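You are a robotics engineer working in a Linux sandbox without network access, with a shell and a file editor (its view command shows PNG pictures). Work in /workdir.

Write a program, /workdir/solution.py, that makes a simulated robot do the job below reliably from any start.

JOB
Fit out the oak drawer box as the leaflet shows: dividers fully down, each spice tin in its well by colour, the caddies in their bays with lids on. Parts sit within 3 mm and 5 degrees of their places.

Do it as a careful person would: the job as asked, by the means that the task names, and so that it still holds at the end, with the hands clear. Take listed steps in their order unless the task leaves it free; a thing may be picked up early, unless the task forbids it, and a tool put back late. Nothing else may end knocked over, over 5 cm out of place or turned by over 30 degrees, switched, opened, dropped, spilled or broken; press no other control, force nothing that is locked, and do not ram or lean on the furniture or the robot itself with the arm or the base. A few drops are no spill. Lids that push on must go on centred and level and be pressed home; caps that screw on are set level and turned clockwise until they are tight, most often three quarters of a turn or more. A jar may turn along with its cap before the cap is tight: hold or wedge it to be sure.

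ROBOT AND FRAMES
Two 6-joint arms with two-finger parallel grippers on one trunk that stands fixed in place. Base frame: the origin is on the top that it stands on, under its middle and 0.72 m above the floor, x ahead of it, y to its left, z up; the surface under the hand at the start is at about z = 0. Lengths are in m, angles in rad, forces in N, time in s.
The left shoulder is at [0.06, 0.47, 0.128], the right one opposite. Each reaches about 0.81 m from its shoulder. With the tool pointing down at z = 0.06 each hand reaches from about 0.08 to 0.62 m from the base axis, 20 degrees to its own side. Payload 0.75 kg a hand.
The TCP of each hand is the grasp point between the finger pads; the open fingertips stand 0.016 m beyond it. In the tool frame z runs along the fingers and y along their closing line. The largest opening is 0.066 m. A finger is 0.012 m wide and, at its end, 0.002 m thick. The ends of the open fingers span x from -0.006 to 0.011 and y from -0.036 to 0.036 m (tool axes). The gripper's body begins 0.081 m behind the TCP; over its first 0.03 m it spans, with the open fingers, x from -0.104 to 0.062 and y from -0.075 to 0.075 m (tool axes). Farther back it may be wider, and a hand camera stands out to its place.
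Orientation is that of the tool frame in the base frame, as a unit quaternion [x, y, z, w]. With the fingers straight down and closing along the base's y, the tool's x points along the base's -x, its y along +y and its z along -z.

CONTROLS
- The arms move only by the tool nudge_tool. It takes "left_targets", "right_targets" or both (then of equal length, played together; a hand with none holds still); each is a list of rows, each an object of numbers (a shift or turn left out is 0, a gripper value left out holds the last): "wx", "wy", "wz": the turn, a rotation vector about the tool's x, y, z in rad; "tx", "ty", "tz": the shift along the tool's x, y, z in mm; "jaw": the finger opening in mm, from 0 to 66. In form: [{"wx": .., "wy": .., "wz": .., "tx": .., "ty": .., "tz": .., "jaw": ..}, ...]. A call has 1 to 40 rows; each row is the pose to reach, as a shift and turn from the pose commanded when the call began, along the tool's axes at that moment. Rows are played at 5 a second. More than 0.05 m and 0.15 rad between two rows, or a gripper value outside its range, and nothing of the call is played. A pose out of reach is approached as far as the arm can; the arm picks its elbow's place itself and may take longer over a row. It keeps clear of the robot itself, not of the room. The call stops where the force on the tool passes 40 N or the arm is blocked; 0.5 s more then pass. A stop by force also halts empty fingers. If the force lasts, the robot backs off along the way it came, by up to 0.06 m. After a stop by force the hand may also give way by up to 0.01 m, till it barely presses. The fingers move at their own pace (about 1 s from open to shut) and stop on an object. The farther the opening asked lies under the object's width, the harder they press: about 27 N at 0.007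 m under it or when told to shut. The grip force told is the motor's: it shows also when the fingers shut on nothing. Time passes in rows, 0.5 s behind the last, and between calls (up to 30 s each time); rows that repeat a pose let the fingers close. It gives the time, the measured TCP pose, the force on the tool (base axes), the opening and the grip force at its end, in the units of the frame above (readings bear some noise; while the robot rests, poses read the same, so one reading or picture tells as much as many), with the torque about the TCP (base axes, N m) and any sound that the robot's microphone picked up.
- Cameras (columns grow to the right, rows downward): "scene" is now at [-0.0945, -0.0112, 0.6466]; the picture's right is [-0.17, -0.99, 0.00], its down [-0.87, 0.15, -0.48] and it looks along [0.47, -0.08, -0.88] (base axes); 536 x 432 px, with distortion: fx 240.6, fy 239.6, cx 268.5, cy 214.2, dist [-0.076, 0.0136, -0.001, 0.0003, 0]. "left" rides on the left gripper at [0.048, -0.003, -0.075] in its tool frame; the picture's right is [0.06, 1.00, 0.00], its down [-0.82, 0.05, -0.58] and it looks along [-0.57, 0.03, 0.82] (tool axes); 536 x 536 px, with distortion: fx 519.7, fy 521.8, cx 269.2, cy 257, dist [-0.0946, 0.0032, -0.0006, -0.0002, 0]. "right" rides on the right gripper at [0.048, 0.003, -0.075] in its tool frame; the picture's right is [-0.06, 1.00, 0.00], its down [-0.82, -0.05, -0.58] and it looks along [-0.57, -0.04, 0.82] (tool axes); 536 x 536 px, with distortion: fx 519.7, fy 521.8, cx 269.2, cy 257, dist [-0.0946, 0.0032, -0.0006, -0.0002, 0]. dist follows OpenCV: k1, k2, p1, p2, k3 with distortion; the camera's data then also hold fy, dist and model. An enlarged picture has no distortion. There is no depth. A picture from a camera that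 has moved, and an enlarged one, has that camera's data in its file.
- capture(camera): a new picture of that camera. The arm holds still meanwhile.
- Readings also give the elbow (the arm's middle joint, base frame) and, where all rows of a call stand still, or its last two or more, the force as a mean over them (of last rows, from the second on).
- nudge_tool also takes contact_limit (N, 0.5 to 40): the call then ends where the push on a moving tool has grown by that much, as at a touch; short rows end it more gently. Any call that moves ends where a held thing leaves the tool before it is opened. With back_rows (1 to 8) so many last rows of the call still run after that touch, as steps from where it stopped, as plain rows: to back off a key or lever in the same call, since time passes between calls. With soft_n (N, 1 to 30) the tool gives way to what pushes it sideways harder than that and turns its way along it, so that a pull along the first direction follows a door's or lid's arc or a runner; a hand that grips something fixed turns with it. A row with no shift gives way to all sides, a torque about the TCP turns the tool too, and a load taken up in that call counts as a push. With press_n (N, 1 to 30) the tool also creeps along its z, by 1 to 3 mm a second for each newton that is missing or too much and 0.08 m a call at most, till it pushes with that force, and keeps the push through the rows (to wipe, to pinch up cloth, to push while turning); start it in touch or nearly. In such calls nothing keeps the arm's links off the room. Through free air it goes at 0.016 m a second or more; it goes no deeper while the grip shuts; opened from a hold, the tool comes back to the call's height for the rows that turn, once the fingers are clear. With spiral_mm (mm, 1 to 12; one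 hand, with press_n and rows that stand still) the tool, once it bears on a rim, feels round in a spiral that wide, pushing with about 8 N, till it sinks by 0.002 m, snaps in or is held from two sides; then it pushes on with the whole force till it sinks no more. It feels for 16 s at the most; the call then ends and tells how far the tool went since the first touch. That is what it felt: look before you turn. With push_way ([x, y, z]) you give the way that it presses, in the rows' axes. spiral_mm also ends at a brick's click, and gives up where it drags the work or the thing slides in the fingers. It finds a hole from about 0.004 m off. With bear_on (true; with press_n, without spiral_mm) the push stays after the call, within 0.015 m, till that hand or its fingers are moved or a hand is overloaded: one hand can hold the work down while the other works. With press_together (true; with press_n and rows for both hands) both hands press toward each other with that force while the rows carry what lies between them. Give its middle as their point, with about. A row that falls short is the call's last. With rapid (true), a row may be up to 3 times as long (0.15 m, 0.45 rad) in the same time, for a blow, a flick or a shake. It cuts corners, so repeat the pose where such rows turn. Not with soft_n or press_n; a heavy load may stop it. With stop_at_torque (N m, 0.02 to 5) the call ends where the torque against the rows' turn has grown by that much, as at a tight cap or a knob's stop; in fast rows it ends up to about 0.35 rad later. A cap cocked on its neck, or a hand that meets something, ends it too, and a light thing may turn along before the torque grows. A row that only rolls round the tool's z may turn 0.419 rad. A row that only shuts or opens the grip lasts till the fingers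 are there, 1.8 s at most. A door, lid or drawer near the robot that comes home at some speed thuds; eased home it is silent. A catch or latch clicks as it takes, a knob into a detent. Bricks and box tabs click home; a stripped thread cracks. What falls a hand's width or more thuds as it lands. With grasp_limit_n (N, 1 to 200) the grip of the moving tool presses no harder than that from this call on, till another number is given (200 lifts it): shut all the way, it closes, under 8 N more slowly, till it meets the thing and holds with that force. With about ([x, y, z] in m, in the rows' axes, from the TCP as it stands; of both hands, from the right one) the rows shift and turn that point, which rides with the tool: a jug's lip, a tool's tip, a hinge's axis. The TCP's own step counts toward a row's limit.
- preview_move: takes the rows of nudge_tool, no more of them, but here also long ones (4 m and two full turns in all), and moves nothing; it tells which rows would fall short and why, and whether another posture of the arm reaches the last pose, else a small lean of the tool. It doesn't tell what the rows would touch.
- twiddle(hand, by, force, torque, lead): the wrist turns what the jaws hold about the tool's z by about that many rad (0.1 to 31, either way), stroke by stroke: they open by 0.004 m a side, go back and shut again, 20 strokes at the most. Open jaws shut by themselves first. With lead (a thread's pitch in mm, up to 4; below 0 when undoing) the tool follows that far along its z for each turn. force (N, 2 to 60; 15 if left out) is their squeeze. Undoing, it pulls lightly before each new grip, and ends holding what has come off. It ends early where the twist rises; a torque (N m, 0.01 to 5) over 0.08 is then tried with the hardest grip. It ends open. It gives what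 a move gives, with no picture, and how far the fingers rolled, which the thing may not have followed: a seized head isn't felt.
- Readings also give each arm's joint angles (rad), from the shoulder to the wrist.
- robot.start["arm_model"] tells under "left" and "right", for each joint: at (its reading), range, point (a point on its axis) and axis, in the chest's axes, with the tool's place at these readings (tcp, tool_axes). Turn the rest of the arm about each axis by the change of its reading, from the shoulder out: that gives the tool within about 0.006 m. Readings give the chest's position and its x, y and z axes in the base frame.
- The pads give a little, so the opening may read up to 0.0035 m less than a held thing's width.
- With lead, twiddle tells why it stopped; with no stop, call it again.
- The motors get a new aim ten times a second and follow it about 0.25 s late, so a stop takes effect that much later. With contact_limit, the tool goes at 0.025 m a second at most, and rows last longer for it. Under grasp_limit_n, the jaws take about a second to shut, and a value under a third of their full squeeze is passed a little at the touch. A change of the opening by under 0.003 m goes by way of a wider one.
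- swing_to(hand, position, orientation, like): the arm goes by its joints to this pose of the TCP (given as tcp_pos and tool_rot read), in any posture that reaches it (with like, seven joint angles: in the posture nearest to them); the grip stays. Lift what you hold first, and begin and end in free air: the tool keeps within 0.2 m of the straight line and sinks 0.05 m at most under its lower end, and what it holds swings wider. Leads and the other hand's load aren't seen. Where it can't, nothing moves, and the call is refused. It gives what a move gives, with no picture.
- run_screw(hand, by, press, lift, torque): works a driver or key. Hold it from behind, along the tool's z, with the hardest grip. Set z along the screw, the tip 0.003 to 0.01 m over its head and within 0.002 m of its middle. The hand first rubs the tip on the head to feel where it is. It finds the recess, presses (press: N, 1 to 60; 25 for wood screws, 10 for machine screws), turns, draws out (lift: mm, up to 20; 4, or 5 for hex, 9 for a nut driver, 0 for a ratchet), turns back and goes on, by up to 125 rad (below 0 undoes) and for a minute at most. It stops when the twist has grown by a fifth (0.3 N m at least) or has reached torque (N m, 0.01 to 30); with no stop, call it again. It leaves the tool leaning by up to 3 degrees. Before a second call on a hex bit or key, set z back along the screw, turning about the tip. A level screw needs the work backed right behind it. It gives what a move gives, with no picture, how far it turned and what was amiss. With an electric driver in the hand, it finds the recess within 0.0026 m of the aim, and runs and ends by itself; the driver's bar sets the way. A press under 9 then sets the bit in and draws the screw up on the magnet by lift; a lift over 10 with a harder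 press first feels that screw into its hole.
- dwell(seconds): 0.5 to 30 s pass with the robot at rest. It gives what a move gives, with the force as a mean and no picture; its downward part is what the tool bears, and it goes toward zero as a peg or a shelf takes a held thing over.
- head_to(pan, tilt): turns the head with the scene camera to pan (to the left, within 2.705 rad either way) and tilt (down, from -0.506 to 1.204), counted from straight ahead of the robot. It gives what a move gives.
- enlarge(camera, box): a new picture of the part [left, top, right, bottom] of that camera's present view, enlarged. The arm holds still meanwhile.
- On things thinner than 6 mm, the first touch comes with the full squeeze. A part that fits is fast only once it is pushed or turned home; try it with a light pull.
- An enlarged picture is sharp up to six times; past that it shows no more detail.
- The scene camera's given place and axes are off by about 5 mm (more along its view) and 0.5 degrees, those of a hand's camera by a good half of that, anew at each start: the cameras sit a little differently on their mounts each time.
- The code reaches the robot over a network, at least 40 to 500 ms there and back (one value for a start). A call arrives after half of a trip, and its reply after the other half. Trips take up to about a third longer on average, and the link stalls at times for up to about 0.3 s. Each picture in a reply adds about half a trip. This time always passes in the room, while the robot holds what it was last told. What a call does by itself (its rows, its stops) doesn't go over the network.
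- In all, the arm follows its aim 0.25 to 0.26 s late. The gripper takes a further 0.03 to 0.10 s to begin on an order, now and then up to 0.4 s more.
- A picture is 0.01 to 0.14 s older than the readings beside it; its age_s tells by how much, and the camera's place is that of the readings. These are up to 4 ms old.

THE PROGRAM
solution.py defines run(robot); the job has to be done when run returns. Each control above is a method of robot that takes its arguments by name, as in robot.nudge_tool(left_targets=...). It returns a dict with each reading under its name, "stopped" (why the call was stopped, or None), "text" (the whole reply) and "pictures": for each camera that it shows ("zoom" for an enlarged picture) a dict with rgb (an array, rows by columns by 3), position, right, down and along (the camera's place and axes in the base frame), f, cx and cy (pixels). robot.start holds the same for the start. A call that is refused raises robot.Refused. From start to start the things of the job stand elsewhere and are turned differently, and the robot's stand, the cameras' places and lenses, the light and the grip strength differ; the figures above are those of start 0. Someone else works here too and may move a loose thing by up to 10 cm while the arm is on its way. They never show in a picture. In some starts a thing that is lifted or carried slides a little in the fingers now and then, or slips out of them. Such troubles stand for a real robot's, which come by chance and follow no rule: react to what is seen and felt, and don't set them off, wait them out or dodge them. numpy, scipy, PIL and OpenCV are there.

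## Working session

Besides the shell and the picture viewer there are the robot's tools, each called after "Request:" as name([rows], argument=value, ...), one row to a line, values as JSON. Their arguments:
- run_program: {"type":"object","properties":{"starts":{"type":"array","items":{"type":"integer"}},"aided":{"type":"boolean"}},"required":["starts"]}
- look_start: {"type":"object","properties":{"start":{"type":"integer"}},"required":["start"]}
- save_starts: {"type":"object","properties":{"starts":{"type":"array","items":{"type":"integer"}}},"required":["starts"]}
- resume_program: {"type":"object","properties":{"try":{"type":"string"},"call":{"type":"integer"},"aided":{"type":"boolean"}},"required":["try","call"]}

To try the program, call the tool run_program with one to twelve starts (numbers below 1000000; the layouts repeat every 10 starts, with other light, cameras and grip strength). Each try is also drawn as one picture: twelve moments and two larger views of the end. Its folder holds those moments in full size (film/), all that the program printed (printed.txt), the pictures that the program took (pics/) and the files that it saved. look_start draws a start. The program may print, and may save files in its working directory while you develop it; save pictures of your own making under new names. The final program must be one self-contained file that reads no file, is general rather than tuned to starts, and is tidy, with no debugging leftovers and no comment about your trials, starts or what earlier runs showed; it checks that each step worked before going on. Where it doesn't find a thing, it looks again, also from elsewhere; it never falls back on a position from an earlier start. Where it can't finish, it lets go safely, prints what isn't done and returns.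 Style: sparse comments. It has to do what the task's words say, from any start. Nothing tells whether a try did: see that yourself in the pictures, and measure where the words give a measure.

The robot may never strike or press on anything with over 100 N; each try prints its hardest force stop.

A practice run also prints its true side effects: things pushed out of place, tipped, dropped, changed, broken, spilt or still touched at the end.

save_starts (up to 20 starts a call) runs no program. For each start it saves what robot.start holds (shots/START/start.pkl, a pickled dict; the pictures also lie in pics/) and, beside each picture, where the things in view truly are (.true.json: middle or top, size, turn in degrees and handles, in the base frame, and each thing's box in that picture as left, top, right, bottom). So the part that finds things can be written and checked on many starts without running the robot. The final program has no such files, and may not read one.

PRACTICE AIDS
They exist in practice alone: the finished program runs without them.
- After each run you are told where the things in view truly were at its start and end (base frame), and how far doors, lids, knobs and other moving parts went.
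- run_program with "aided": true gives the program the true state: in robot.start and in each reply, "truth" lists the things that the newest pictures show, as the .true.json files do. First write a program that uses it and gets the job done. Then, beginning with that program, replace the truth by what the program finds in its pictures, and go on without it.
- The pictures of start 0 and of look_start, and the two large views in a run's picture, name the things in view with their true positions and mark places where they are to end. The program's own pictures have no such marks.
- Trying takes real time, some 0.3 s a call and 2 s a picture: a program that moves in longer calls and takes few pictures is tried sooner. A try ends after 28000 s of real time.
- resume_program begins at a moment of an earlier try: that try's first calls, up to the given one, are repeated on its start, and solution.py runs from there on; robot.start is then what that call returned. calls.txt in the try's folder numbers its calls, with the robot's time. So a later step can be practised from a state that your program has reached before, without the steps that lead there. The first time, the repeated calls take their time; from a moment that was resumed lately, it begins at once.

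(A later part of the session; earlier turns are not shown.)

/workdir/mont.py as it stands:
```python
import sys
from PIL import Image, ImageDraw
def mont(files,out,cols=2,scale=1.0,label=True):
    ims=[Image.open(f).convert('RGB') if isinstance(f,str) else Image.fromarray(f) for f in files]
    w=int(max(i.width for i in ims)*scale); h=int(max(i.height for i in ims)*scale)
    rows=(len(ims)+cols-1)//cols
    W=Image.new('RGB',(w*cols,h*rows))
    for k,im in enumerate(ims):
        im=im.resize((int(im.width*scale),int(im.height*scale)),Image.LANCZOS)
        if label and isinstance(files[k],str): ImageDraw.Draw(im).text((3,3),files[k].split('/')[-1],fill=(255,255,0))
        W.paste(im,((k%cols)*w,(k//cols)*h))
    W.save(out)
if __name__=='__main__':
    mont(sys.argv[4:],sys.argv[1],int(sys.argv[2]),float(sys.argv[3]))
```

```bash
cd /workdir; cat runs/004_start0/printed.txt; ls runs/004_start0/pics | tr '\n' ' '
```

```text
1.9 None [0.3298, 0.1492, 0.1227] [-0.001, 0.982, 0.017, -0.188] [5.4, -4.0, 0.4] [0.761, 0.442, 0.0, 1.349, 0.234, 1.651, 0.745] []
3.8 None [0.3294, 0.1496, 0.1226] [-0.002, 0.982, 0.017, -0.188] [5.2, -4.6, 1.2] [0.761, 0.44, 0.0, 1.353, 0.234, 1.651, 0.745] []
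8.2 None [0.354, 0.2901, 0.0794] [0.699, 0.704, -0.097, 0.076] [5.1, -0.9, -0.8] [0.414, 0.031, 0.0, 2.073, 0.284, 0.983, -1.304] []
10.1 None [0.3539, 0.2903, 0.0796] [0.699, 0.704, -0.097, 0.077] [4.0, -2.0, -0.4] [0.414, 0.03, 0.0, 2.075, 0.284, 0.981, -1.306] []
14.2 None [0.2989, 0.3991, 0.1896] [0.003, 1.0, 0.002, -0.017] [0.7, 0.2, -2.5] [0.284, -0.33, 0.0, 2.04, 0.005, 1.466, 0.278] []
16.1 None [0.2993, 0.3995, 0.1906] [0.002, 1.0, 0.003, -0.016] [0.4, -0.8, -2.5] [0.283, -0.332, 0.0, 2.039, 0.005, 1.466, 0.278] []
18.0 None [0.3803, -0.1616, 0.1198] [-0.001, 1.0, -0.001, -0.001] [1.4, 0.6, 2.0] [0.766, 0.333, 0.0, 1.482, 0.0, 1.33, 0.764] []
19.9 None [0.3798, -0.1611, 0.1178] [-0.001, 1.0, -0.002, -0.001] [0.4, -0.4, 2.6] [0.768, 0.335, 0.0, 1.485, 0.0, 1.325, 0.764] []
23.9 None [0.3584, -0.065, 0.1126] [-0.694, 0.701, 0.12, 0.111] [-3.2, -4.8, 0.2] [0.848, 0.377, 0.0, 1.475, 0.255, 1.061, -0.813] []
25.8 None [0.3586, -0.0642, 0.113] [-0.695, 0.7, 0.12, 0.112] [-3.5, -3.6, 0.3] [0.848, 0.379, 0.0, 1.473, 0.257, 1.059, -0.815] []
29.1 None [0.3538, 0.0142, 0.1312] [-0.677, 0.678, 0.207, 0.199] [-3.9, -4.8, 1.0] [0.902, 0.459, 0.0, 1.356, 0.456, 0.911, -0.873] []
31.0 None [0.3539, 0.0167, 0.1313] [-0.674, 0.678, 0.212, 0.202] [-4.2, -3.9, -0.3] [0.902, 0.463, 0.0, 1.354, 0.469, 0.902, -0.88] []
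34.9 None [0.3, -0.3232, 0.093] [-0.005, 1.0, -0.004, -0.01] [3.4, 2.2, -0.5] [0.546, -0.129, 0.0, 2.187, 0.003, 1.103, 0.534] []
36.8 None [0.2996, -0.3241, 0.0926] [-0.003, 1.0, -0.005, -0.01] [2.2, 1.2, -1.0] [0.546, -0.129, 0.0, 2.19, 0.002, 1.107, 0.538] []
41.0 None [0.396, -0.6672, 0.0558] [-0.001, 0.986, 0.005, 0.165] [-3.3, 2.4, 0.6] [-0.634, 0.112, 0.0, 2.08, 0.314, 0.709, -0.85] []
42.9 None [0.3959, -0.6688, 0.0557] [0.0, 0.986, 0.005, 0.166] [-2.2, 2.9, 0.8] [-0.637, 0.113, 0.0, 2.079, 0.316, 0.709, -0.855] []
47.4 None [0.3004, -0.2007, 0.1834] [0.0, 1.0, -0.014, -0.018] [-0.1, 0.5, -2.4] [0.838, 0.045, 0.0, 1.667, 0.007, 1.475, 0.836] []
49.4 None [0.3005, -0.2005, 0.1844] [0.0, 1.0, -0.014, -0.016] [0.9, -0.7, -2.1] [0.84, 0.044, 0.0, 1.665, 0.007, 1.477, 0.836] []
T 54.74175500869751
{'stopped': None, 'text': 'right hand would fall short: row 2 (row 2: the arm is stretched; short by 0.367 m and 0.0 rad; no clear posture reaches the last pose from here)', 'right hand would fall short': 'row 2 (row 2: the arm is stretched; short by 0.367 m and 0.0 rad; no clear posture reaches the last pose from here)', 'truth': [{'name': 'oak drawer box', 'centre': [0.354, -0.122, 0.039], 'size': [0.296, 0.31, 0.074], 'yaw': -89.0, 'tilt': 0, 'foot_top_z': [0.002, 0.076], 'handles': [[0.501, -0.12, 0.042]]}, {'name': 'dark grooved divider', 'centre': [0.355, 0.095, 0.026], 'size': [0.008, 0.243, 0.04], 'yaw': -90.0, 'tilt': 0, 'foot_top_z': [0.006, 0.046]}, {'name': 'twin slot divider', 'centre': [0.355, 0.135, 0.026], 'size': [0.197, 0.008, 0.04], 'yaw': 0.0, 'tilt': 0, 'foot_top_z': [0.006, 0.046]}, {'name': 'cross divider', 'centre': [0.355, 0.215, 0.026], 'size': [0.008, 0.243, 0.04], 'yaw': -90.0, 'tilt': 0, 'foot_top_z': [0.006, 0.046]}, {'name': 'cross divider', 'centre':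 [0.355, 0.175, 0.026], 'size': [0.008, 0.243, 0.04], 'yaw': -90.0, 'tilt': 0, 'foot_top_z': [0.006, 0.046]}, {'name': 'dark spice rack', 'centre': [0.357, -0.325, 0.011], 'size': [0.056, 0.234, 0.022], 'yaw': -93.0, 'tilt': 0, 'foot_top_z': [0.0, 0.022]}, {'name': 'red paprika tin', 'centre': [0.45, -0.404, 0.03], 'size': [0.04, 0.04, 0.06], 'yaw': 2.0, 'tilt': 0, 'foot_top_z': [0.0, 0.06]}, {'name': 'yellow turmeric tin', 'centre': [0.333, -0.6, 0.03], 'size': [0.04, 0.04, 0.06], 'yaw': -66.0, 'tilt': 0, 'foot_top_z': [0.0, 0.06]}, {'name': 'green oregano tin', 'centre': [0.296, -0.406, 0.03], 'size': [0.04, 0.04, 0.06], 'yaw': -74.0, 'tilt': 0, 'foot_top_z': [0.0, 0.06]}, {'name': 'white salt tin', 'centre': [0.341, -0.494, 0.03], 'size': [0.04, 0.04, 0.06], 'yaw': -102.0, 'tilt': 0, 'foot_top_z': [0.0, 0.06]}, {'name': 'black pepper tin', 'centre': [0.17, -0.37, 0.03], 'size': [0.04, 0.04, 0.06], 'yaw': 48.0, 'tilt': 0, 'foot_top_z': [0.0, 0.06]}, {'name': 'oak caddy', 'centre': [0.242, 0.369, 0.027], 'size': [0.056, 0.088, 0.054], 'yaw': -13.0, 'tilt': 0, 'foot_top_z': [0.0, 0.054]}, {'name': 'caddy lid', 'centre': [0.444, -0.494, 0.013], 'size': [0.056, 0.088, 0.026], 'yaw': -30.0, 'tilt': 0, 'foot_top_z': [0.0, 0.026]}, {'name': 'oak caddy', 'centre': [0.566, 0.234, 0.027], 'size': [0.056, 0.088, 0.054], 'yaw': 29.0, 'tilt': 0, 'foot_top_z': [0.0, 0.054]}, {'name': 'caddy lid', 'centre': [0.464, -0.672, 0.013], 'size': [0.056, 0.088, 0.026], 'yaw': -179.0, 'tilt': 0, 'foot_top_z': [0.0, 0.026]}, {'name': 'oak caddy', 'centre': [0.537, 0.418, 0.027], 'size': [0.056, 0.088, 0.054], 'yaw': 115.0, 'tilt': 0, 'foot_top_z': [0.0, 0.054]}], 'pictures': {}}
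time_s: 50.9
left_tcp_pos: [0.3001, 0.4, 0.1949]
left_tool_rot: [0.001, 1.0, 0.001, -0.01]
left_ft_force: [1.1, -0.7, -1.1]
left_mean force: [0.87, -0.61, -0.23]
left_torque: [-0.02, 0.0, -0.02]
left_grip_width: 0.066
left_grip_force: 0.2
left_joint angles: [0.281, -0.34, 0.0, 2.032, 0.003, 1.47, 0.279]
left_elbow: [0.0179, 0.4821, 0.4312]
right_tcp_pos: [0.3006, -0.2002, 0.185]
right_tool_rot: [0.0, 1.0, -0.013, -0.016]
right_ft_force: [0.8, 1.2, -1.3]
right_mean force: [1.06, 0.33, -2.31]
right_torque: [0.11, -0.08, 0.0]
right_grip_width: 0.066
right_grip_force: 0.1
right_joint angles: [0.84, 0.044, 0.0, 1.663, 0.007, 1.477, 0.836]
right_elbow: [0.108, -0.416, 0.4249]
right joints allow a turn about the tool's z of: [2.094, -3.84]
chest position: [0.0, -0.0001, 0.128]
chest axes: [[1.0, 0.0, 0.0], [0.0, 1.0, 0.0], [0.0, 0.0, 1.0]]
head pan, tilt: [-0.169, 1.075] []
tx 1
52.0 None [0.2996, -0.1993, 0.1865] [0.0, 1.0, -0.012, -0.015] [2.6, 2.2, -0.4] [0.843, 0.04, 0.0, 1.663, 0.007, 1.477, 0.841] []
53.1 None [0.2989, -0.1993, 0.1875] [0.0, 1.0, -0.011, -0.014] [2.6, 3.1, 0.3] [0.845, 0.037, 0.0, 1.663, 0.007, 1.477, 0.843] []
54.2 None [0.2968, -0.1984, 0.1885] [0.0, 1.0, -0.01, -0.013] [3.6, 3.7, 1.0] [0.85, 0.031, 0.0, 1.665, 0.007, 1.477, 0.85] []
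55.3 None [0.2947, -0.1982, 0.1886] [0.0, 1.0, -0.01, -0.013] [3.7, 4.6, 1.0] [0.855, 0.028, 0.0, 1.669, 0.007, 1.477, 0.855] []
56.4 None [0.2922, -0.1981, 0.1892] [0.0, 1.0, -0.01, -0.013] [3.8, 3.8, 0.7] [0.86, 0.023, 0.0, 1.676, 0.007, 1.477, 0.859] []
57.5 None [0.2892, -0.1989, 0.1886] [0.0, 1.0, -0.011, -0.014] [3.2, 3.8, 1.7] [0.866, 0.017, 0.0, 1.684, 0.007, 1.477, 0.864] []
tx -1
58.6 None [0.289, -0.1992, 0.1883] [0.0, 1.0, -0.012, -0.014] [1.4, 2.2, 0.8] [0.866, 0.016, 0.0, 1.684, 0.007, 1.477, 0.864] []
59.7 None [0.2905, -0.2006, 0.1886] [0.0, 1.0, -0.011, -0.014] [-0.1, -0.1, -0.4] [0.86, 0.016, 0.0, 1.684, 0.007, 1.477, 0.859] []
60.8 None [0.2914, -0.201, 0.1888] [0.001, 1.0, -0.011, -0.013] [-1.6, -1.4, -2.4] [0.857, 0.016, 0.0, 1.684, 0.007, 1.477, 0.857] []
61.9 None [0.2935, -0.2006, 0.191] [0.001, 1.0, -0.009, -0.01] [-2.1, -1.9, -1.3] [0.853, 0.016, 0.0, 1.677, 0.005, 1.477, 0.853] []
63.0 None [0.2959, -0.2006, 0.1932] [0.001, 1.0, -0.007, -0.008] [-2.9, -2.1, -2.3] [0.85, 0.016, 0.0, 1.67, 0.003, 1.478, 0.85] []
64.1 None [0.2974, -0.2003, 0.1947] [0.001, 1.0, -0.005, -0.006] [-3.2, -3.2, -1.7] [0.848, 0.016, 0.0, 1.665, 0.002, 1.478, 0.848] []
ty 1
65.2 None [0.2987, -0.1991, 0.1953] [0.001, 1.0, -0.004, -0.005] [-3.2, -4.3, -1.8] [0.846, 0.019, 0.0, 1.658, 0.002, 1.478, 0.848] []
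66.3 None [0.2994, -0.1977, 0.1956] [0.001, 1.0, -0.004, -0.005] [-3.3, -4.6, -3.1] [0.848, 0.024, 0.0, 1.651, 0.002, 1.482, 0.848] []
67.4 None [0.2996, -0.1962, 0.1952] [0.001, 1.0, -0.005, -0.005] [-2.9, -3.8, -2.0] [0.85, 0.03, 0.0, 1.646, 0.002, 1.482, 0.852] []
68.6 None [0.2988, -0.1942, 0.195] [0.001, 1.0, -0.005, -0.005] [-3.0, -3.7, -3.0] [0.855, 0.033, 0.0, 1.641, 0.002, 1.482, 0.857] []
69.7 None [0.2987, -0.1924, 0.1955] [0.0, 1.0, -0.004, -0.005] [-2.4, -3.9, -2.0] [0.86, 0.037, 0.0, 1.637, 0.002, 1.484, 0.86] []
70.8 None [0.2991, -0.19, 0.1949] [0.0, 1.0, -0.004, -0.005] [-3.5, -3.5, -1.8] [0.862, 0.044, 0.0, 1.628, 0.002, 1.484, 0.862] []
ty -1
71.9 None [0.2991, -0.1898, 0.195] [0.0, 1.0, -0.004, -0.005] [-0.4, -0.1, 1.5] [0.862, 0.044, 0.0, 1.628, 0.002, 1.484, 0.862] []
73.0 None [0.2993, -0.1906, 0.1944] [0.001, 1.0, -0.005, -0.005] [0.7, 2.0, 2.4] [0.862, 0.044, 0.0, 1.63, 0.002, 1.484, 0.862] []
74.1 None [0.2991, -0.1912, 0.1936] [0.001, 1.0, -0.006, -0.006] [2.1, 2.2, 1.1] [0.86, 0.044, 0.0, 1.634, 0.002, 1.484, 0.86] []
75.2 None [0.3002, -0.1941, 0.1918] [0.001, 1.0, -0.009, -0.009] [1.6, 3.7, 1.5] [0.853, 0.044, 0.0, 1.641, 0.002, 1.484, 0.855] []
76.3 None [0.3002, -0.1963, 0.1898] [0.001, 1.0, -0.011, -0.01] [3.4, 4.0, 1.4] [0.85, 0.044, 0.0, 1.648, 0.002, 1.484, 0.85] []
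77.5 None [0.3002, -0.1981, 0.1881] [0.001, 1.0, -0.013, -0.012] [3.3, 4.5, 1.8] [0.846, 0.044, 0.0, 1.653, 0.002, 1.482, 0.848] []
tz 1
78.6 None [0.2999, -0.1985, 0.1863] [0.001, 1.0, -0.014, -0.013] [3.8, 4.8, 1.9] [0.846, 0.042, 0.0, 1.66, 0.002, 1.478, 0.848] []
79.7 None [0.2999, -0.1989, 0.1852] [0.001, 1.0, -0.013, -0.012] [3.5, 3.8, 0.9] [0.846, 0.042, 0.0, 1.663, 0.002, 1.473, 0.848] []
80.8 None [0.3002, -0.1983, 0.1842] [0.001, 1.0, -0.012, -0.011] [2.0, 3.6, 1.5] [0.846, 0.042, 0.0, 1.667, 0.002, 1.466, 0.846] []
82.0 None [0.3005, -0.1982, 0.1834] [0.001, 1.0, -0.011, -0.01] [2.5, 3.4, 1.0] [0.846, 0.042, 0.0, 1.67, 0.002, 1.461, 0.846] []
83.0 None [0.3005, -0.199, 0.1815] [0.001, 1.0, -0.012, -0.01] [1.8, 2.9, 1.7] [0.845, 0.04, 0.0, 1.677, 0.002, 1.454, 0.845] []
84.2 None [0.3007, -0.1993, 0.1802] [0.001, 1.0, -0.011, -0.01] [3.0, 3.5, 1.1] [0.843, 0.04, 0.0, 1.682, 0.002, 1.449, 0.845] []
tz -1
85.2 None [0.3006, -0.1994, 0.1801] [0.001, 1.0, -0.011, -0.01] [0.9, 1.9, -1.0] [0.843, 0.04, 0.0, 1.684, 0.002, 1.447, 0.845] []
86.3 None [0.2998, -0.2003, 0.1802] [0.001, 1.0, -0.013, -0.012] [-1.0, -0.1, -2.2] [0.843, 0.04, 0.0, 1.682, 0.002, 1.456, 0.845] []
87.4 None [0.2995, -0.2004, 0.1816] [0.001, 1.0, -0.014, -0.012] [-0.6, -0.8, -3.0] [0.843, 0.04, 0.0, 1.679, 0.002, 1.461, 0.845] []
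88.5 None [0.2997, -0.2003, 0.183] [0.001, 1.0, -0.014, -0.012] [0.1, -1.2, -2.7] [0.843, 0.038, 0.0, 1.676, 0.002, 1.464, 0.845] []
89.7 None [0.2998, -0.2004, 0.1843] [0.001, 1.0, -0.014, -0.012] [-0.6, -0.2, -3.2] [0.843, 0.038, 0.0, 1.67, 0.002, 1.47, 0.845] []
90.7 None [0.2996, -0.2006, 0.1868] [0.001, 1.0, -0.015, -0.013] [-0.9, -0.6, -3.1] [0.843, 0.038, 0.0, 1.663, 0.002, 1.48, 0.845] []
T 34.856040716171265
000_left.json 000_left.png 000_right.json 000_right.png 000_scene.json 000_scene.png 003_left.json 003_left.png 004_zoom.json 004_zoom.png 005_zoom.json 005_zoom.png 009_left.json 009_left.png 011_zoom.json 011_zoom.png 012_zoom.json 012_zoom.png 018_right.json 018_right.png 019_zoom.json 019_zoom.png 020_zoom.json 020_zoom.png 024_right.json 024_right.png 025_zoom.json 025_zoom.png 027_zoom.json 027_zoom.png 030_right.json 030_right.png 031_zoom.json 031_zoom.png 033_zoom.json 033_zoom.png 036_right.json 036_right.png 038_zoom.json 038_zoom.png 039_zoom.json 039_zoom.png 043_right.json 043_right.png 044_zoom.json 044_zoom.png 045_zoom.json 045_zoom.png 
```

```bash
cd /workdir; P=runs/004_start0/pics; python3 mont.py tmp/a.png 3 1.0 $P/003_left.png $P/004_zoom.png $P/005_zoom.png $P/009_left.png $P/011_zoom.png $P/012_zoom.png $P/030_right.png $P/031_zoom.png $P/033_zoom.png;  python3 mont.py tmp/b.png 3 1.0 $P/018_right.png $P/019_zoom.png $P/020_zoom.png $P/024_right.png $P/025_zoom.png $P/036_right.png $P/038_zoom.png $P/043_right.png $P/044_zoom.png
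```

```text
(no output)
```

View /workdir/tmp/a.png

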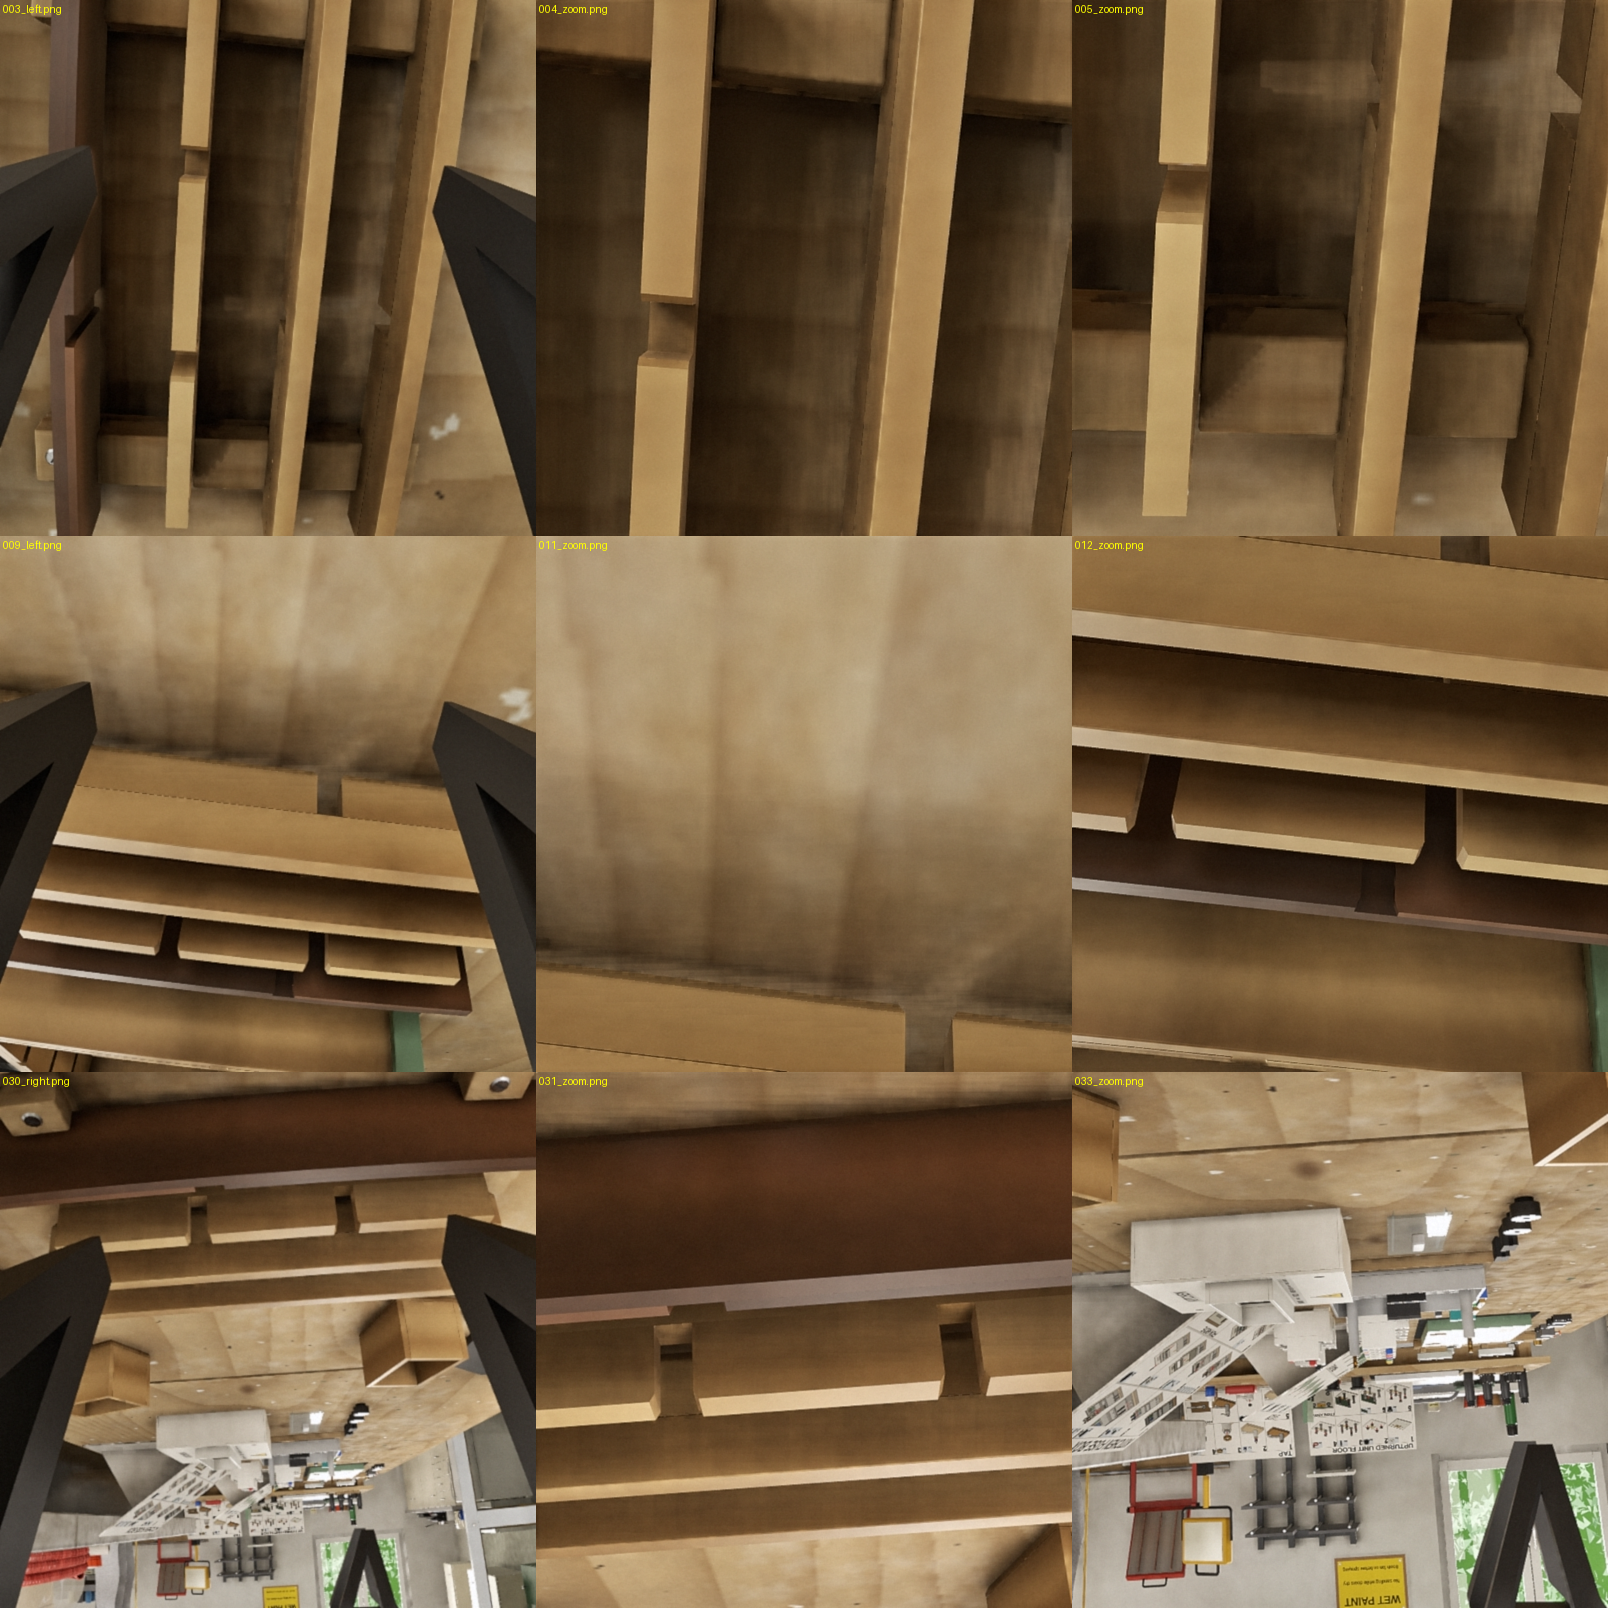

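View /workdir/tmp/b.png

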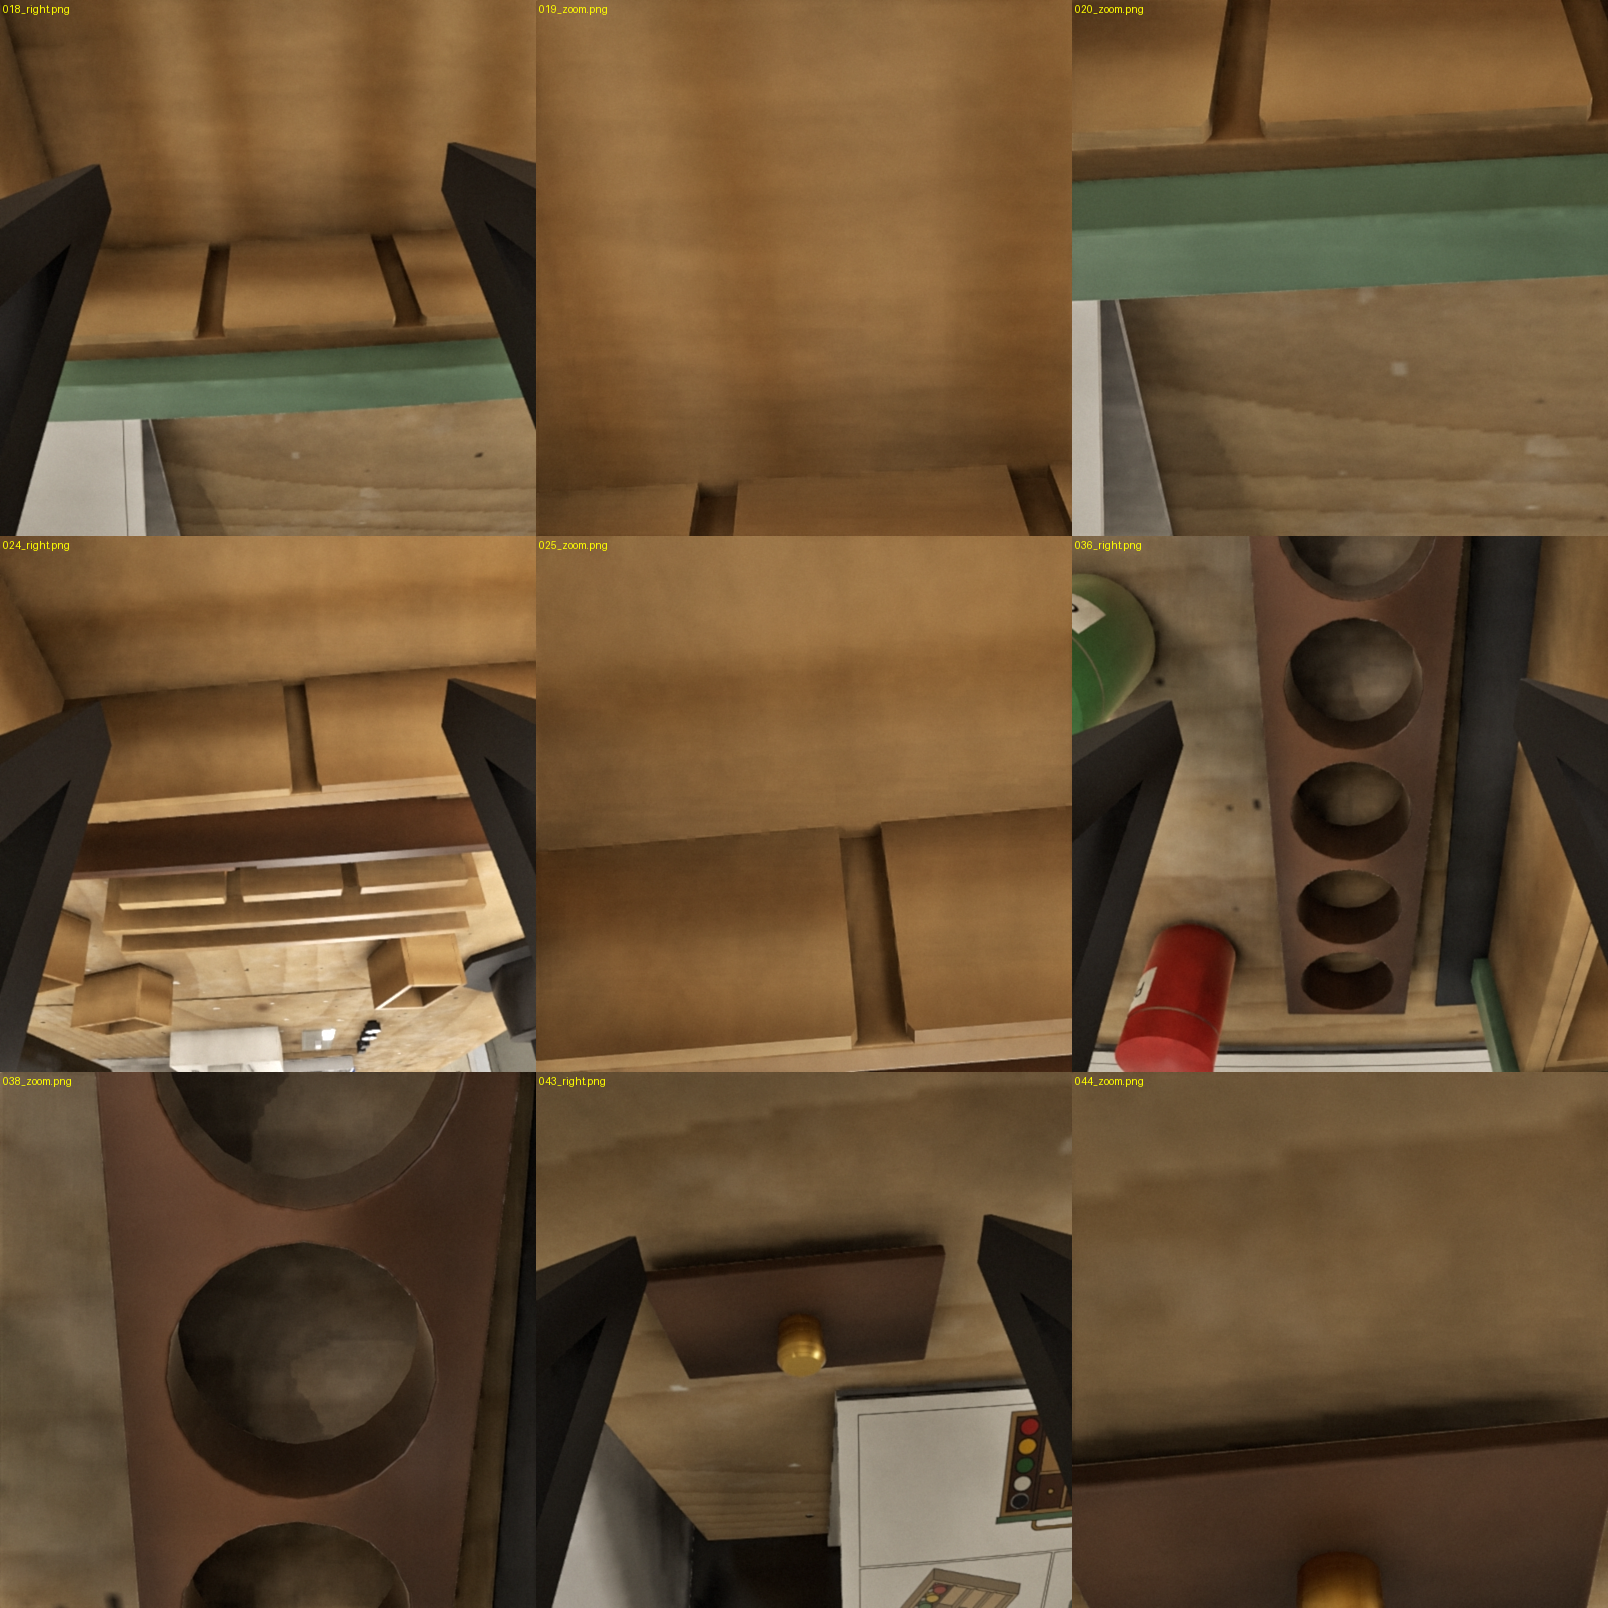

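```bash
mkdir -p /workdir/src && cd /workdir && cat > src/a_geom.py <<'EOF'
import math

import cv2
import numpy as np

MM = 0.001
DEG = math.pi / 180


# ---------------------------------------------------------------- poses

def rot(v):
    return cv2.Rodrigues(np.asarray(v, float))[0]


def rotvec(R):
    w = np.array([R[2, 1] - R[1, 2], R[0, 2] - R[2, 0], R[1, 0] - R[0, 1]]) / 2
    s, c = np.linalg.norm(w), (R[0, 0] + R[1, 1] + R[2, 2] - 1) / 2
    if c < -0.9:
        return cv2.Rodrigues(np.ascontiguousarray(R[:3, :3]))[0].ravel()
    return w if s < 1e-12 else w * math.atan2(s, c) / s


def pose(p=(0, 0, 0), R=None):
    T = np.eye(4)
    T[:3, 3] = p
    if R is not None:
        T[:3, :3] = R
    return T


def shift(x=0.0, y=0.0, z=0.0):
    return pose((x, y, z))


def turn(axis, a):
    i, j = (axis + 1) % 3, (axis + 2) % 3
    T = np.eye(4)
    T[i, i] = T[j, j] = math.cos(a)
    T[j, i] = math.sin(a)
    T[i, j] = -T[j, i]
    return T


def rx(a):
    return turn(0, a)


def ry(a):
    return turn(1, a)


def rz(a):
    return turn(2, a)


def inv(T):
    return pose(-T[:3, :3].T @ T[:3, 3], T[:3, :3].T)


def apply(T, P):
    return np.asarray(P) @ T[:3, :3].T + T[:3, 3]


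def moved(T, d):
    """T shifted by d[:3] and turned about its own origin by d[3:], both in its parent's axes."""
    return pose(T[:3, 3] + d[:3], rot(d[3:]) @ T[:3, :3])


def gap(A, B):
    """The d for which moved(B, d) is A."""
    return np.r_[A[:3, 3] - B[:3, 3], rotvec(A[:3, :3] @ B[:3, :3].T)]


def apart(A, B):
    d = gap(A, B)
    return np.linalg.norm(d[:3]), np.linalg.norm(d[3:])


def yaw_of(T):
    return math.atan2(T[1, 0] - T[0, 1], T[0, 0] + T[1, 1])


def wrap(a, period=2 * math.pi):
    return (a + period / 2) % period - period / 2


def from_quat(q):
    q = np.asarray(q, float) / np.linalg.norm(q)
    s = np.linalg.norm(q[:3])
    return rot(q[:3] / max(s, 1e-12) * 2 * math.atan2(s, q[3]))


def to_quat(T):
    v = rotvec(T[:3, :3])
    a = np.linalg.norm(v)
    return [float(x) for x in np.r_[v / max(a, 1e-12) * math.sin(a / 2), math.cos(a / 2)]]


# ---------------------------------------------------------------- arm kinematics

UPPER, UPPER_LEAN, FORE, HAND = 0.30585, 0.19595, 0.3, 0.1998
Q_LOW = np.array([-3.05, -1.81, 0.30, -3.05, 0.0, -3.05])
Q_HIGH = np.array([3.05, 1.22, 3.10, 3.05, 2.19, 3.05])
SHOULDER = {"left": np.array([0.06, 0.47, 0.128]), "right": np.array([0.06, -0.47, 0.128])}


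def links(side, q):
    """Frames at the shoulder, elbow, wrist (before and after its bend) and TCP."""
    a = pose(SHOULDER[side]) @ rz(q[0]) @ ry(q[1] + UPPER_LEAN)
    b = a @ shift(z=UPPER) @ ry(q[2] - UPPER_LEAN)
    c = b @ shift(z=FORE) @ rz(q[3])
    d = c @ ry(q[4])
    return a, b, c, d, d @ shift(z=HAND) @ rz(q[5])


def forward(side, q):
    return links(side, q)[-1]


def jacobian(side, q):
    a, b, c, d, e = links(side, q)
    axes = np.array([(0, 0, 1), a[:3, 1], b[:3, 1], c[:3, 2], c[:3, 1], d[:3, 2]])
    at = np.array([T[:3, 3] for T in (a, a, b, c, c, c)])
    return np.r_[np.cross(axes, e[:3, 3] - at).T, axes.T]


def inverse(side, T):
    """Joint angles (elbow up) for a TCP pose, or None if it is out of reach."""
    w = T[:3, 3] - HAND * T[:3, 2] - SHOULDER[side]
    r = math.hypot(w[0], w[1])
    c = (r * r + w[2] ** 2 - UPPER ** 2 - FORE ** 2) / (2 * UPPER * FORE)
    if abs(c) >= 1:
        return None
    bend = math.acos(c)
    lean = math.atan2(r, w[2]) - math.atan2(FORE * math.sin(bend), UPPER + FORE * c)
    waist = math.atan2(w[1], w[0])
    R = (rz(waist) @ ry(lean + bend))[:3, :3].T @ T[:3, :3]
    return np.array([waist, lean - UPPER_LEAN, bend + UPPER_LEAN, math.atan2(R[1, 2], R[0, 2]),
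                     math.acos(min(1.0, max(-1.0, R[2, 2]))), math.atan2(R[2, 1], -R[2, 0])])
EOF
cat > tmp/t1.py <<'EOF'
exec(open('/workdir/src/a_geom.py').read())
import pickle
np.set_printoptions(precision=4,suppress=True,linewidth=200)
for s in range(6):
    d=pickle.load(open(f'/workdir/shots/{s}/start.pkl','rb'))
    for h in ('left','right'):
        m=d['arm_model'][h]; sg=np.array([-1,1,1,-1,1,-1]) if h=='left' else 1
        q=np.array(m['at'])[[0,1,3,4,5,6]]*sg
        T=pose(np.array(m['tcp'])+[0,0,.128],np.array(m['tool_axes']).T)
        Tr=pose(d[h+'_tcp_pos'],from_quat(d[h+'_tool_rot']))
        p=d['pictures'][h]; C=pose(p['position'],np.c_[p['right'],p['down'],p['along']])
        M=inv(T)@C
        print(h,gap(forward(h,q),T)*1000,(inverse(h,Tr)-q)*1000,M[:3,3]*1000,rotvec(M[:3,:3]),p['f'],p['cx'])
EOF
python3 tmp/t1.py; python3 -c "
from mont import *
import numpy as np
mont([np.array(Image.open(f'shots/{s}/pics/000_left.png').convert('RGB'))[100:300] for s in range(12)],'tmp/a.png',3,1.0)"
```

```text
left [-0.0847 -0.0116 -0.016  -0.0613  0.8062 -0.8143] [-0.2253  0.1749 -0.7523  0.7399 -0.1894 -0.4109] [ 47.706   -2.7621 -74.2506] [-0.4899 -0.4619  1.4603] 519.7 269.2
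right [-0.0713 -0.0565 -0.0653 -0.0071  0.7668  0.6523] [ 0.2865 -0.4274  0.578  -1.1427 -1.3396 -0.438 ] [ 47.3078   3.2228 -74.9023] [-0.4685 -0.4981  1.5749] 519.7 269.2
left [-0.0318 -0.0128 -0.0481 -0.0661  0.7272 -0.7294] [ 0.8341 -0.5668 -0.8648 -0.3381  0.6041 -0.5669] [ 47.5437  -3.003  -73.8211] [-0.4909 -0.4609  1.4598] 519.7 269.2
right [-0.0688 -0.0226 -0.0432 -0.0044  0.672   0.8481] [ 1.0849  0.6042 -1.1764 -1.5365  0.6034 -0.1036] [ 48.0587   3.1528 -75.0212] [-0.4701 -0.4973  1.5742] 519.7 269.2
left [-0.1025 -0.0139 -0.1417  0.08    0.8891 -0.8359] [ 0.6407  0.6911 -1.2805 -0.3588  0.9936 -0.5173] [ 47.6896  -2.9813 -74.0173] [-0.4913 -0.4611  1.4596] 519.7 269.2
right [-0.0413  0.0424 -0.1007 -0.0876  0.8173  0.8633] [ 0.6846 -0.6099  0.4049 -1.545  -0.7383  1.4085] [ 47.2132   3.2383 -75.0972] [-0.4702 -0.4977  1.5747] 519.7 269.2
left [-0.0925 -0.0126 -0.0625 -0.0334  0.8366 -0.7379] [-0.5255 -1.3835  1.8198  1.7952 -2.0069 -2.0244] [ 47.3547  -2.5442 -74.1834] [-0.4902 -0.4597  1.4586] 519.7 269.2
right [-0.0679 -0.081  -0.0776 -0.0228  0.8508  0.647 ] [ 0.2628  0.735  -1.5409 -0.2757 -0.6417 -0.0367] [ 47.6205   2.3819 -75.1233] [-0.4693 -0.4958  1.5732] 519.7 269.2
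left [-0.0237 -0.0533 -0.0432 -0.0462  0.6661 -0.9393] [-0.2771 -0.2667 -0.1804  0.2327 -0.0154 -1.8367] [ 47.7304  -2.6937 -74.2444] [-0.4911 -0.4614  1.4588] 519.7 269.2
right [-0.0226  0.0282 -0.0194  0.0046  0.7147  0.7748] [-0.735  -1.1508  1.5608  0.0929 -1.8248 -0.2149] [ 47.1569   2.8324 -75.0017] [-0.47   -0.4976  1.5743] 519.7 269.2
left [-0.0466 -0.0071 -0.1088  0.0584  0.7666 -0.8851] [-0.101   1.8459 -3.6582  0.737   2.1712 -0.2075] [ 47.4178  -3.1819 -74.0792] [-0.4881 -0.4623  1.46  ] 519.7 269.2
right [-0.0481 -0.0132 -0.1147  0.0704  0.8749  0.6744] [ 0.6406 -1.4714  0.9285 -1.0118 -1.9255  1.6217] [ 47.9189   3.2815 -75.2499] [-0.4667 -0.4984  1.5748] 519.7 269.2
```

View /workdir/tmp/a.png

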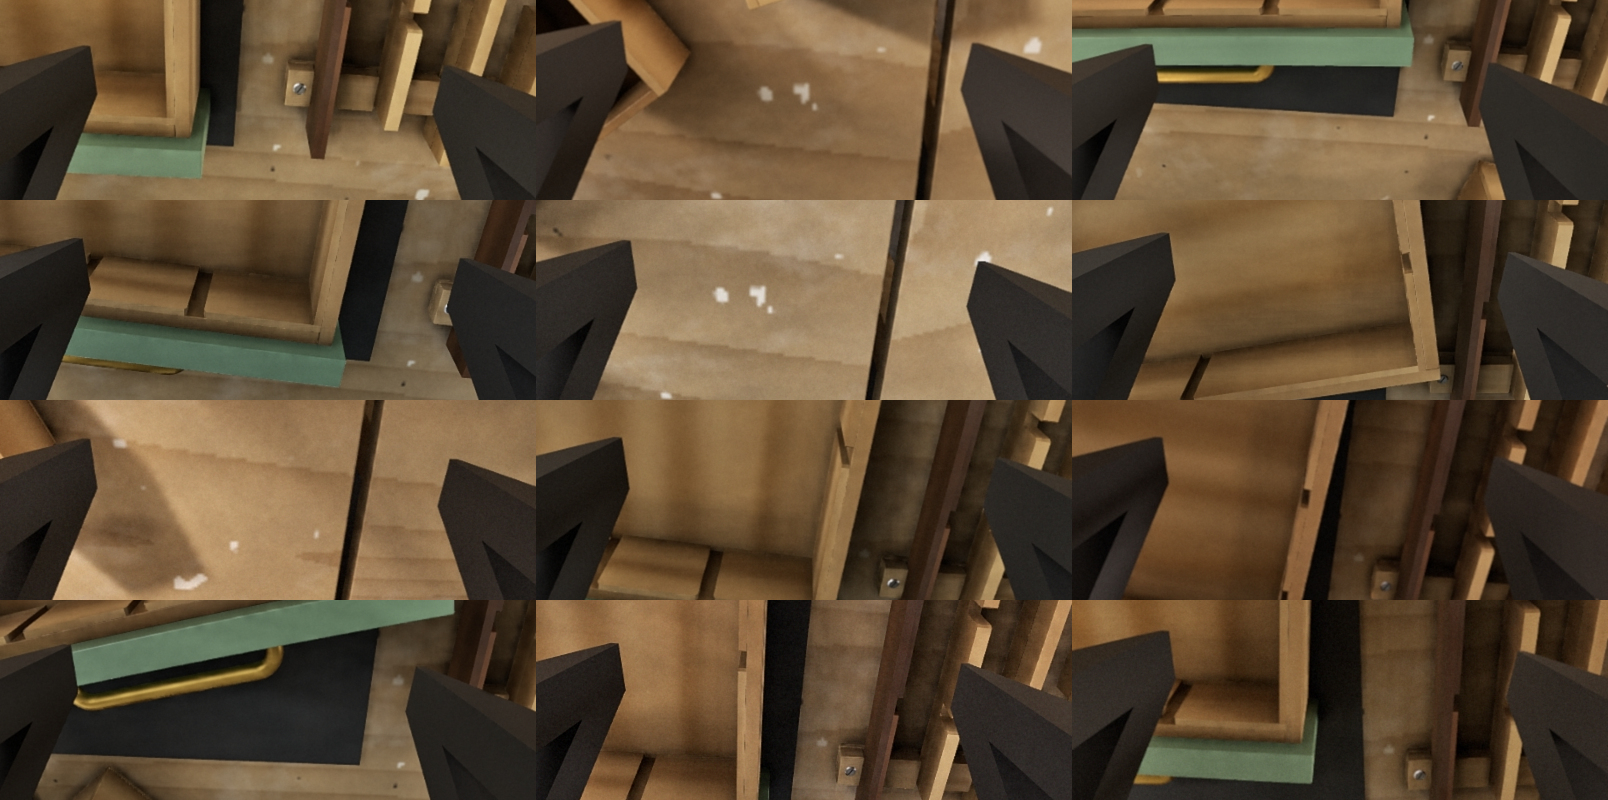

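```bash
cd /workdir && cat > tmp/collect.py <<'EOF'
import pickle
SG={'left':np.array([-1,1,1,-1,1,-1]),'right':np.ones(6)}
DOWN=ry(math.pi)
def run(robot):
    LOG=[]; rng=np.random.default_rng(1)
    truth={}
    for t in robot.start['truth']: truth.setdefault(t['name'],[]).append(t)
    cmd={}; last=[robot.start]
    def rec(kind,r,**k):
        LOG.append(dict(kind=kind,cmd={h:c.copy() for h,c in cmd.items()},read={a:b for a,b in last[0].items() if a not in('pictures','text','truth')},pics=r['pictures'],**k))
    def play(h,Ts,jaw=66):
        rows=[]
        for T in Ts:
            D=inv(cmd[h])@T; w=rotvec(D[:3,:3]); t=D[:3,3]*1000
            rows.append(dict(wx=w[0],wy=w[1],wz=w[2],tx=t[0],ty=t[1],tz=t[2],jaw=jaw))
        r=robot.nudge_tool(**{h+'_targets':[{k:float(v) for k,v in x.items()} for x in rows]}); cmd[h]=Ts[-1]; last[0]=r
        if r['stopped']: print('STOP',r['text'])
        rec('move',r,hand=h,n=len(Ts)); return r
    def go(h,T):
        a,b=inverse(h,cmd[h]),inverse(h,T); n=2
        while True:
            Ts=[forward(h,a+(b-a)*s) for s in np.linspace(0,1,n+1)]
            d=np.array([apart(x,y) for x,y in zip(Ts,Ts[1:])]).max(0)
            if d[0]<0.04 and d[1]<0.14: break
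            n+=1
        play(h,Ts[1:]+[T])
    def cap(c):
        r=robot.capture(camera=c); rec('pic',r,cam=c); return r['pictures'][c]
    park={'left':shift(.25,.56,.25)@DOWN,'right':shift(.2,-.56,.25)@DOWN}
    for h in park:
        last[0]=robot.swing_to(hand=h,position=list(park[h][:3,3]),orientation=to_quat(park[h])); cmd[h]=park[h]
    robot.head_to(pan=-0.1,tilt=1.0)
    p=cap('scene')
    def enl(P,half):
        d=np.array(P)-p['position']; z=d@p['along']; x=d@p['right']/z; y=d@p['down']/z
        r2=x*x+y*y; k=1+p['dist'][0]*r2+p['dist'][1]*r2*r2
        u,v=p['cx']+p['f']*x*k, p['cy']+p['fy']*y*k; h=half/z*p['f']
        b=[float(u-h),float(v-h*.8),float(u+h),float(v+h*.8)]
        r=robot.enlarge(camera='scene',box=b); rec('pic',r,cam='scene',box=b)
    b=truth['oak drawer box'][0]; B=shift(*b['centre'])@rz(b['yaw']*DEG)
    enl(b['centre'],.23)
    for sx in(-1,1):
        for sy in(-1,1): enl(apply(B,[.075*sx,.075*sy-.01,0]),.125)
    c=np.array(truth['twin slot divider'][0]['centre'])
    enl(c+[.06,.02,0],.11); enl(c+[-.06,.02,0],.11)
    enl(truth['dark spice rack'][0]['centre'],.13)
    for t in truth['oak caddy'][:2]+truth['caddy lid'][:1]: enl(t['centre'],.1)
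    for h in park:
        for j in (66,40,14,0): play(h,[cmd[h]]*5,j); cap(h)
        play(h,[cmd[h]]*4,66)
        n=0
        aims=[b]*12+(truth['twin slot divider']*6+truth['oak caddy'][:1]*3 if h=='left' else truth['dark spice rack']*5+truth['caddy lid'][:1]*3)
        for t in aims:
            for k in range(20000):
                R=rz(rng.uniform(-2.2,2.2)+(-.6 if h=='left' else .6))@DOWN@ry(rng.uniform(-.3,.7))@rx(rng.uniform(-.3,.3))
                al=R[:3,:3]@[-.57,0,.82]
                d=rng.uniform(.25,.42) if t is b else rng.uniform(.17,.3)
                T=pose(np.array(t['centre'])+np.r_[rng.uniform(-.07,.07,2)*(t is b),0]-al*d-R[:3,:3]@[.048,0,-.075])@R
                q=inverse(h,T)
                if q is None or (q<Q_LOW+.1).any() or (q>Q_HIGH-.1).any() or abs(q[3])>1.2 or q[4]<.4: continue
                if T[2,3]<.13 or T[0,3]>.47 or T[0,3]<.17 or T[1,3]<-.6: continue
                a=inverse(h,cmd[h])
                if abs(a[5]-q[5])>2.5: continue
                if min(forward(h,a+(q-a)*s)[2,3] for s in np.linspace(0,1,9))<.125: continue
                go(h,T); cap(h)
                if n%4==0: enl(apply(T,[0,0,-.05]),.13)
                n+=1
                break
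        go(h,park[h])
    pickle.dump((LOG,truth),open('log.pkl','wb'))
EOF
cat src/a_geom.py tmp/collect.py > solution.py
```

```text
(no output)
```

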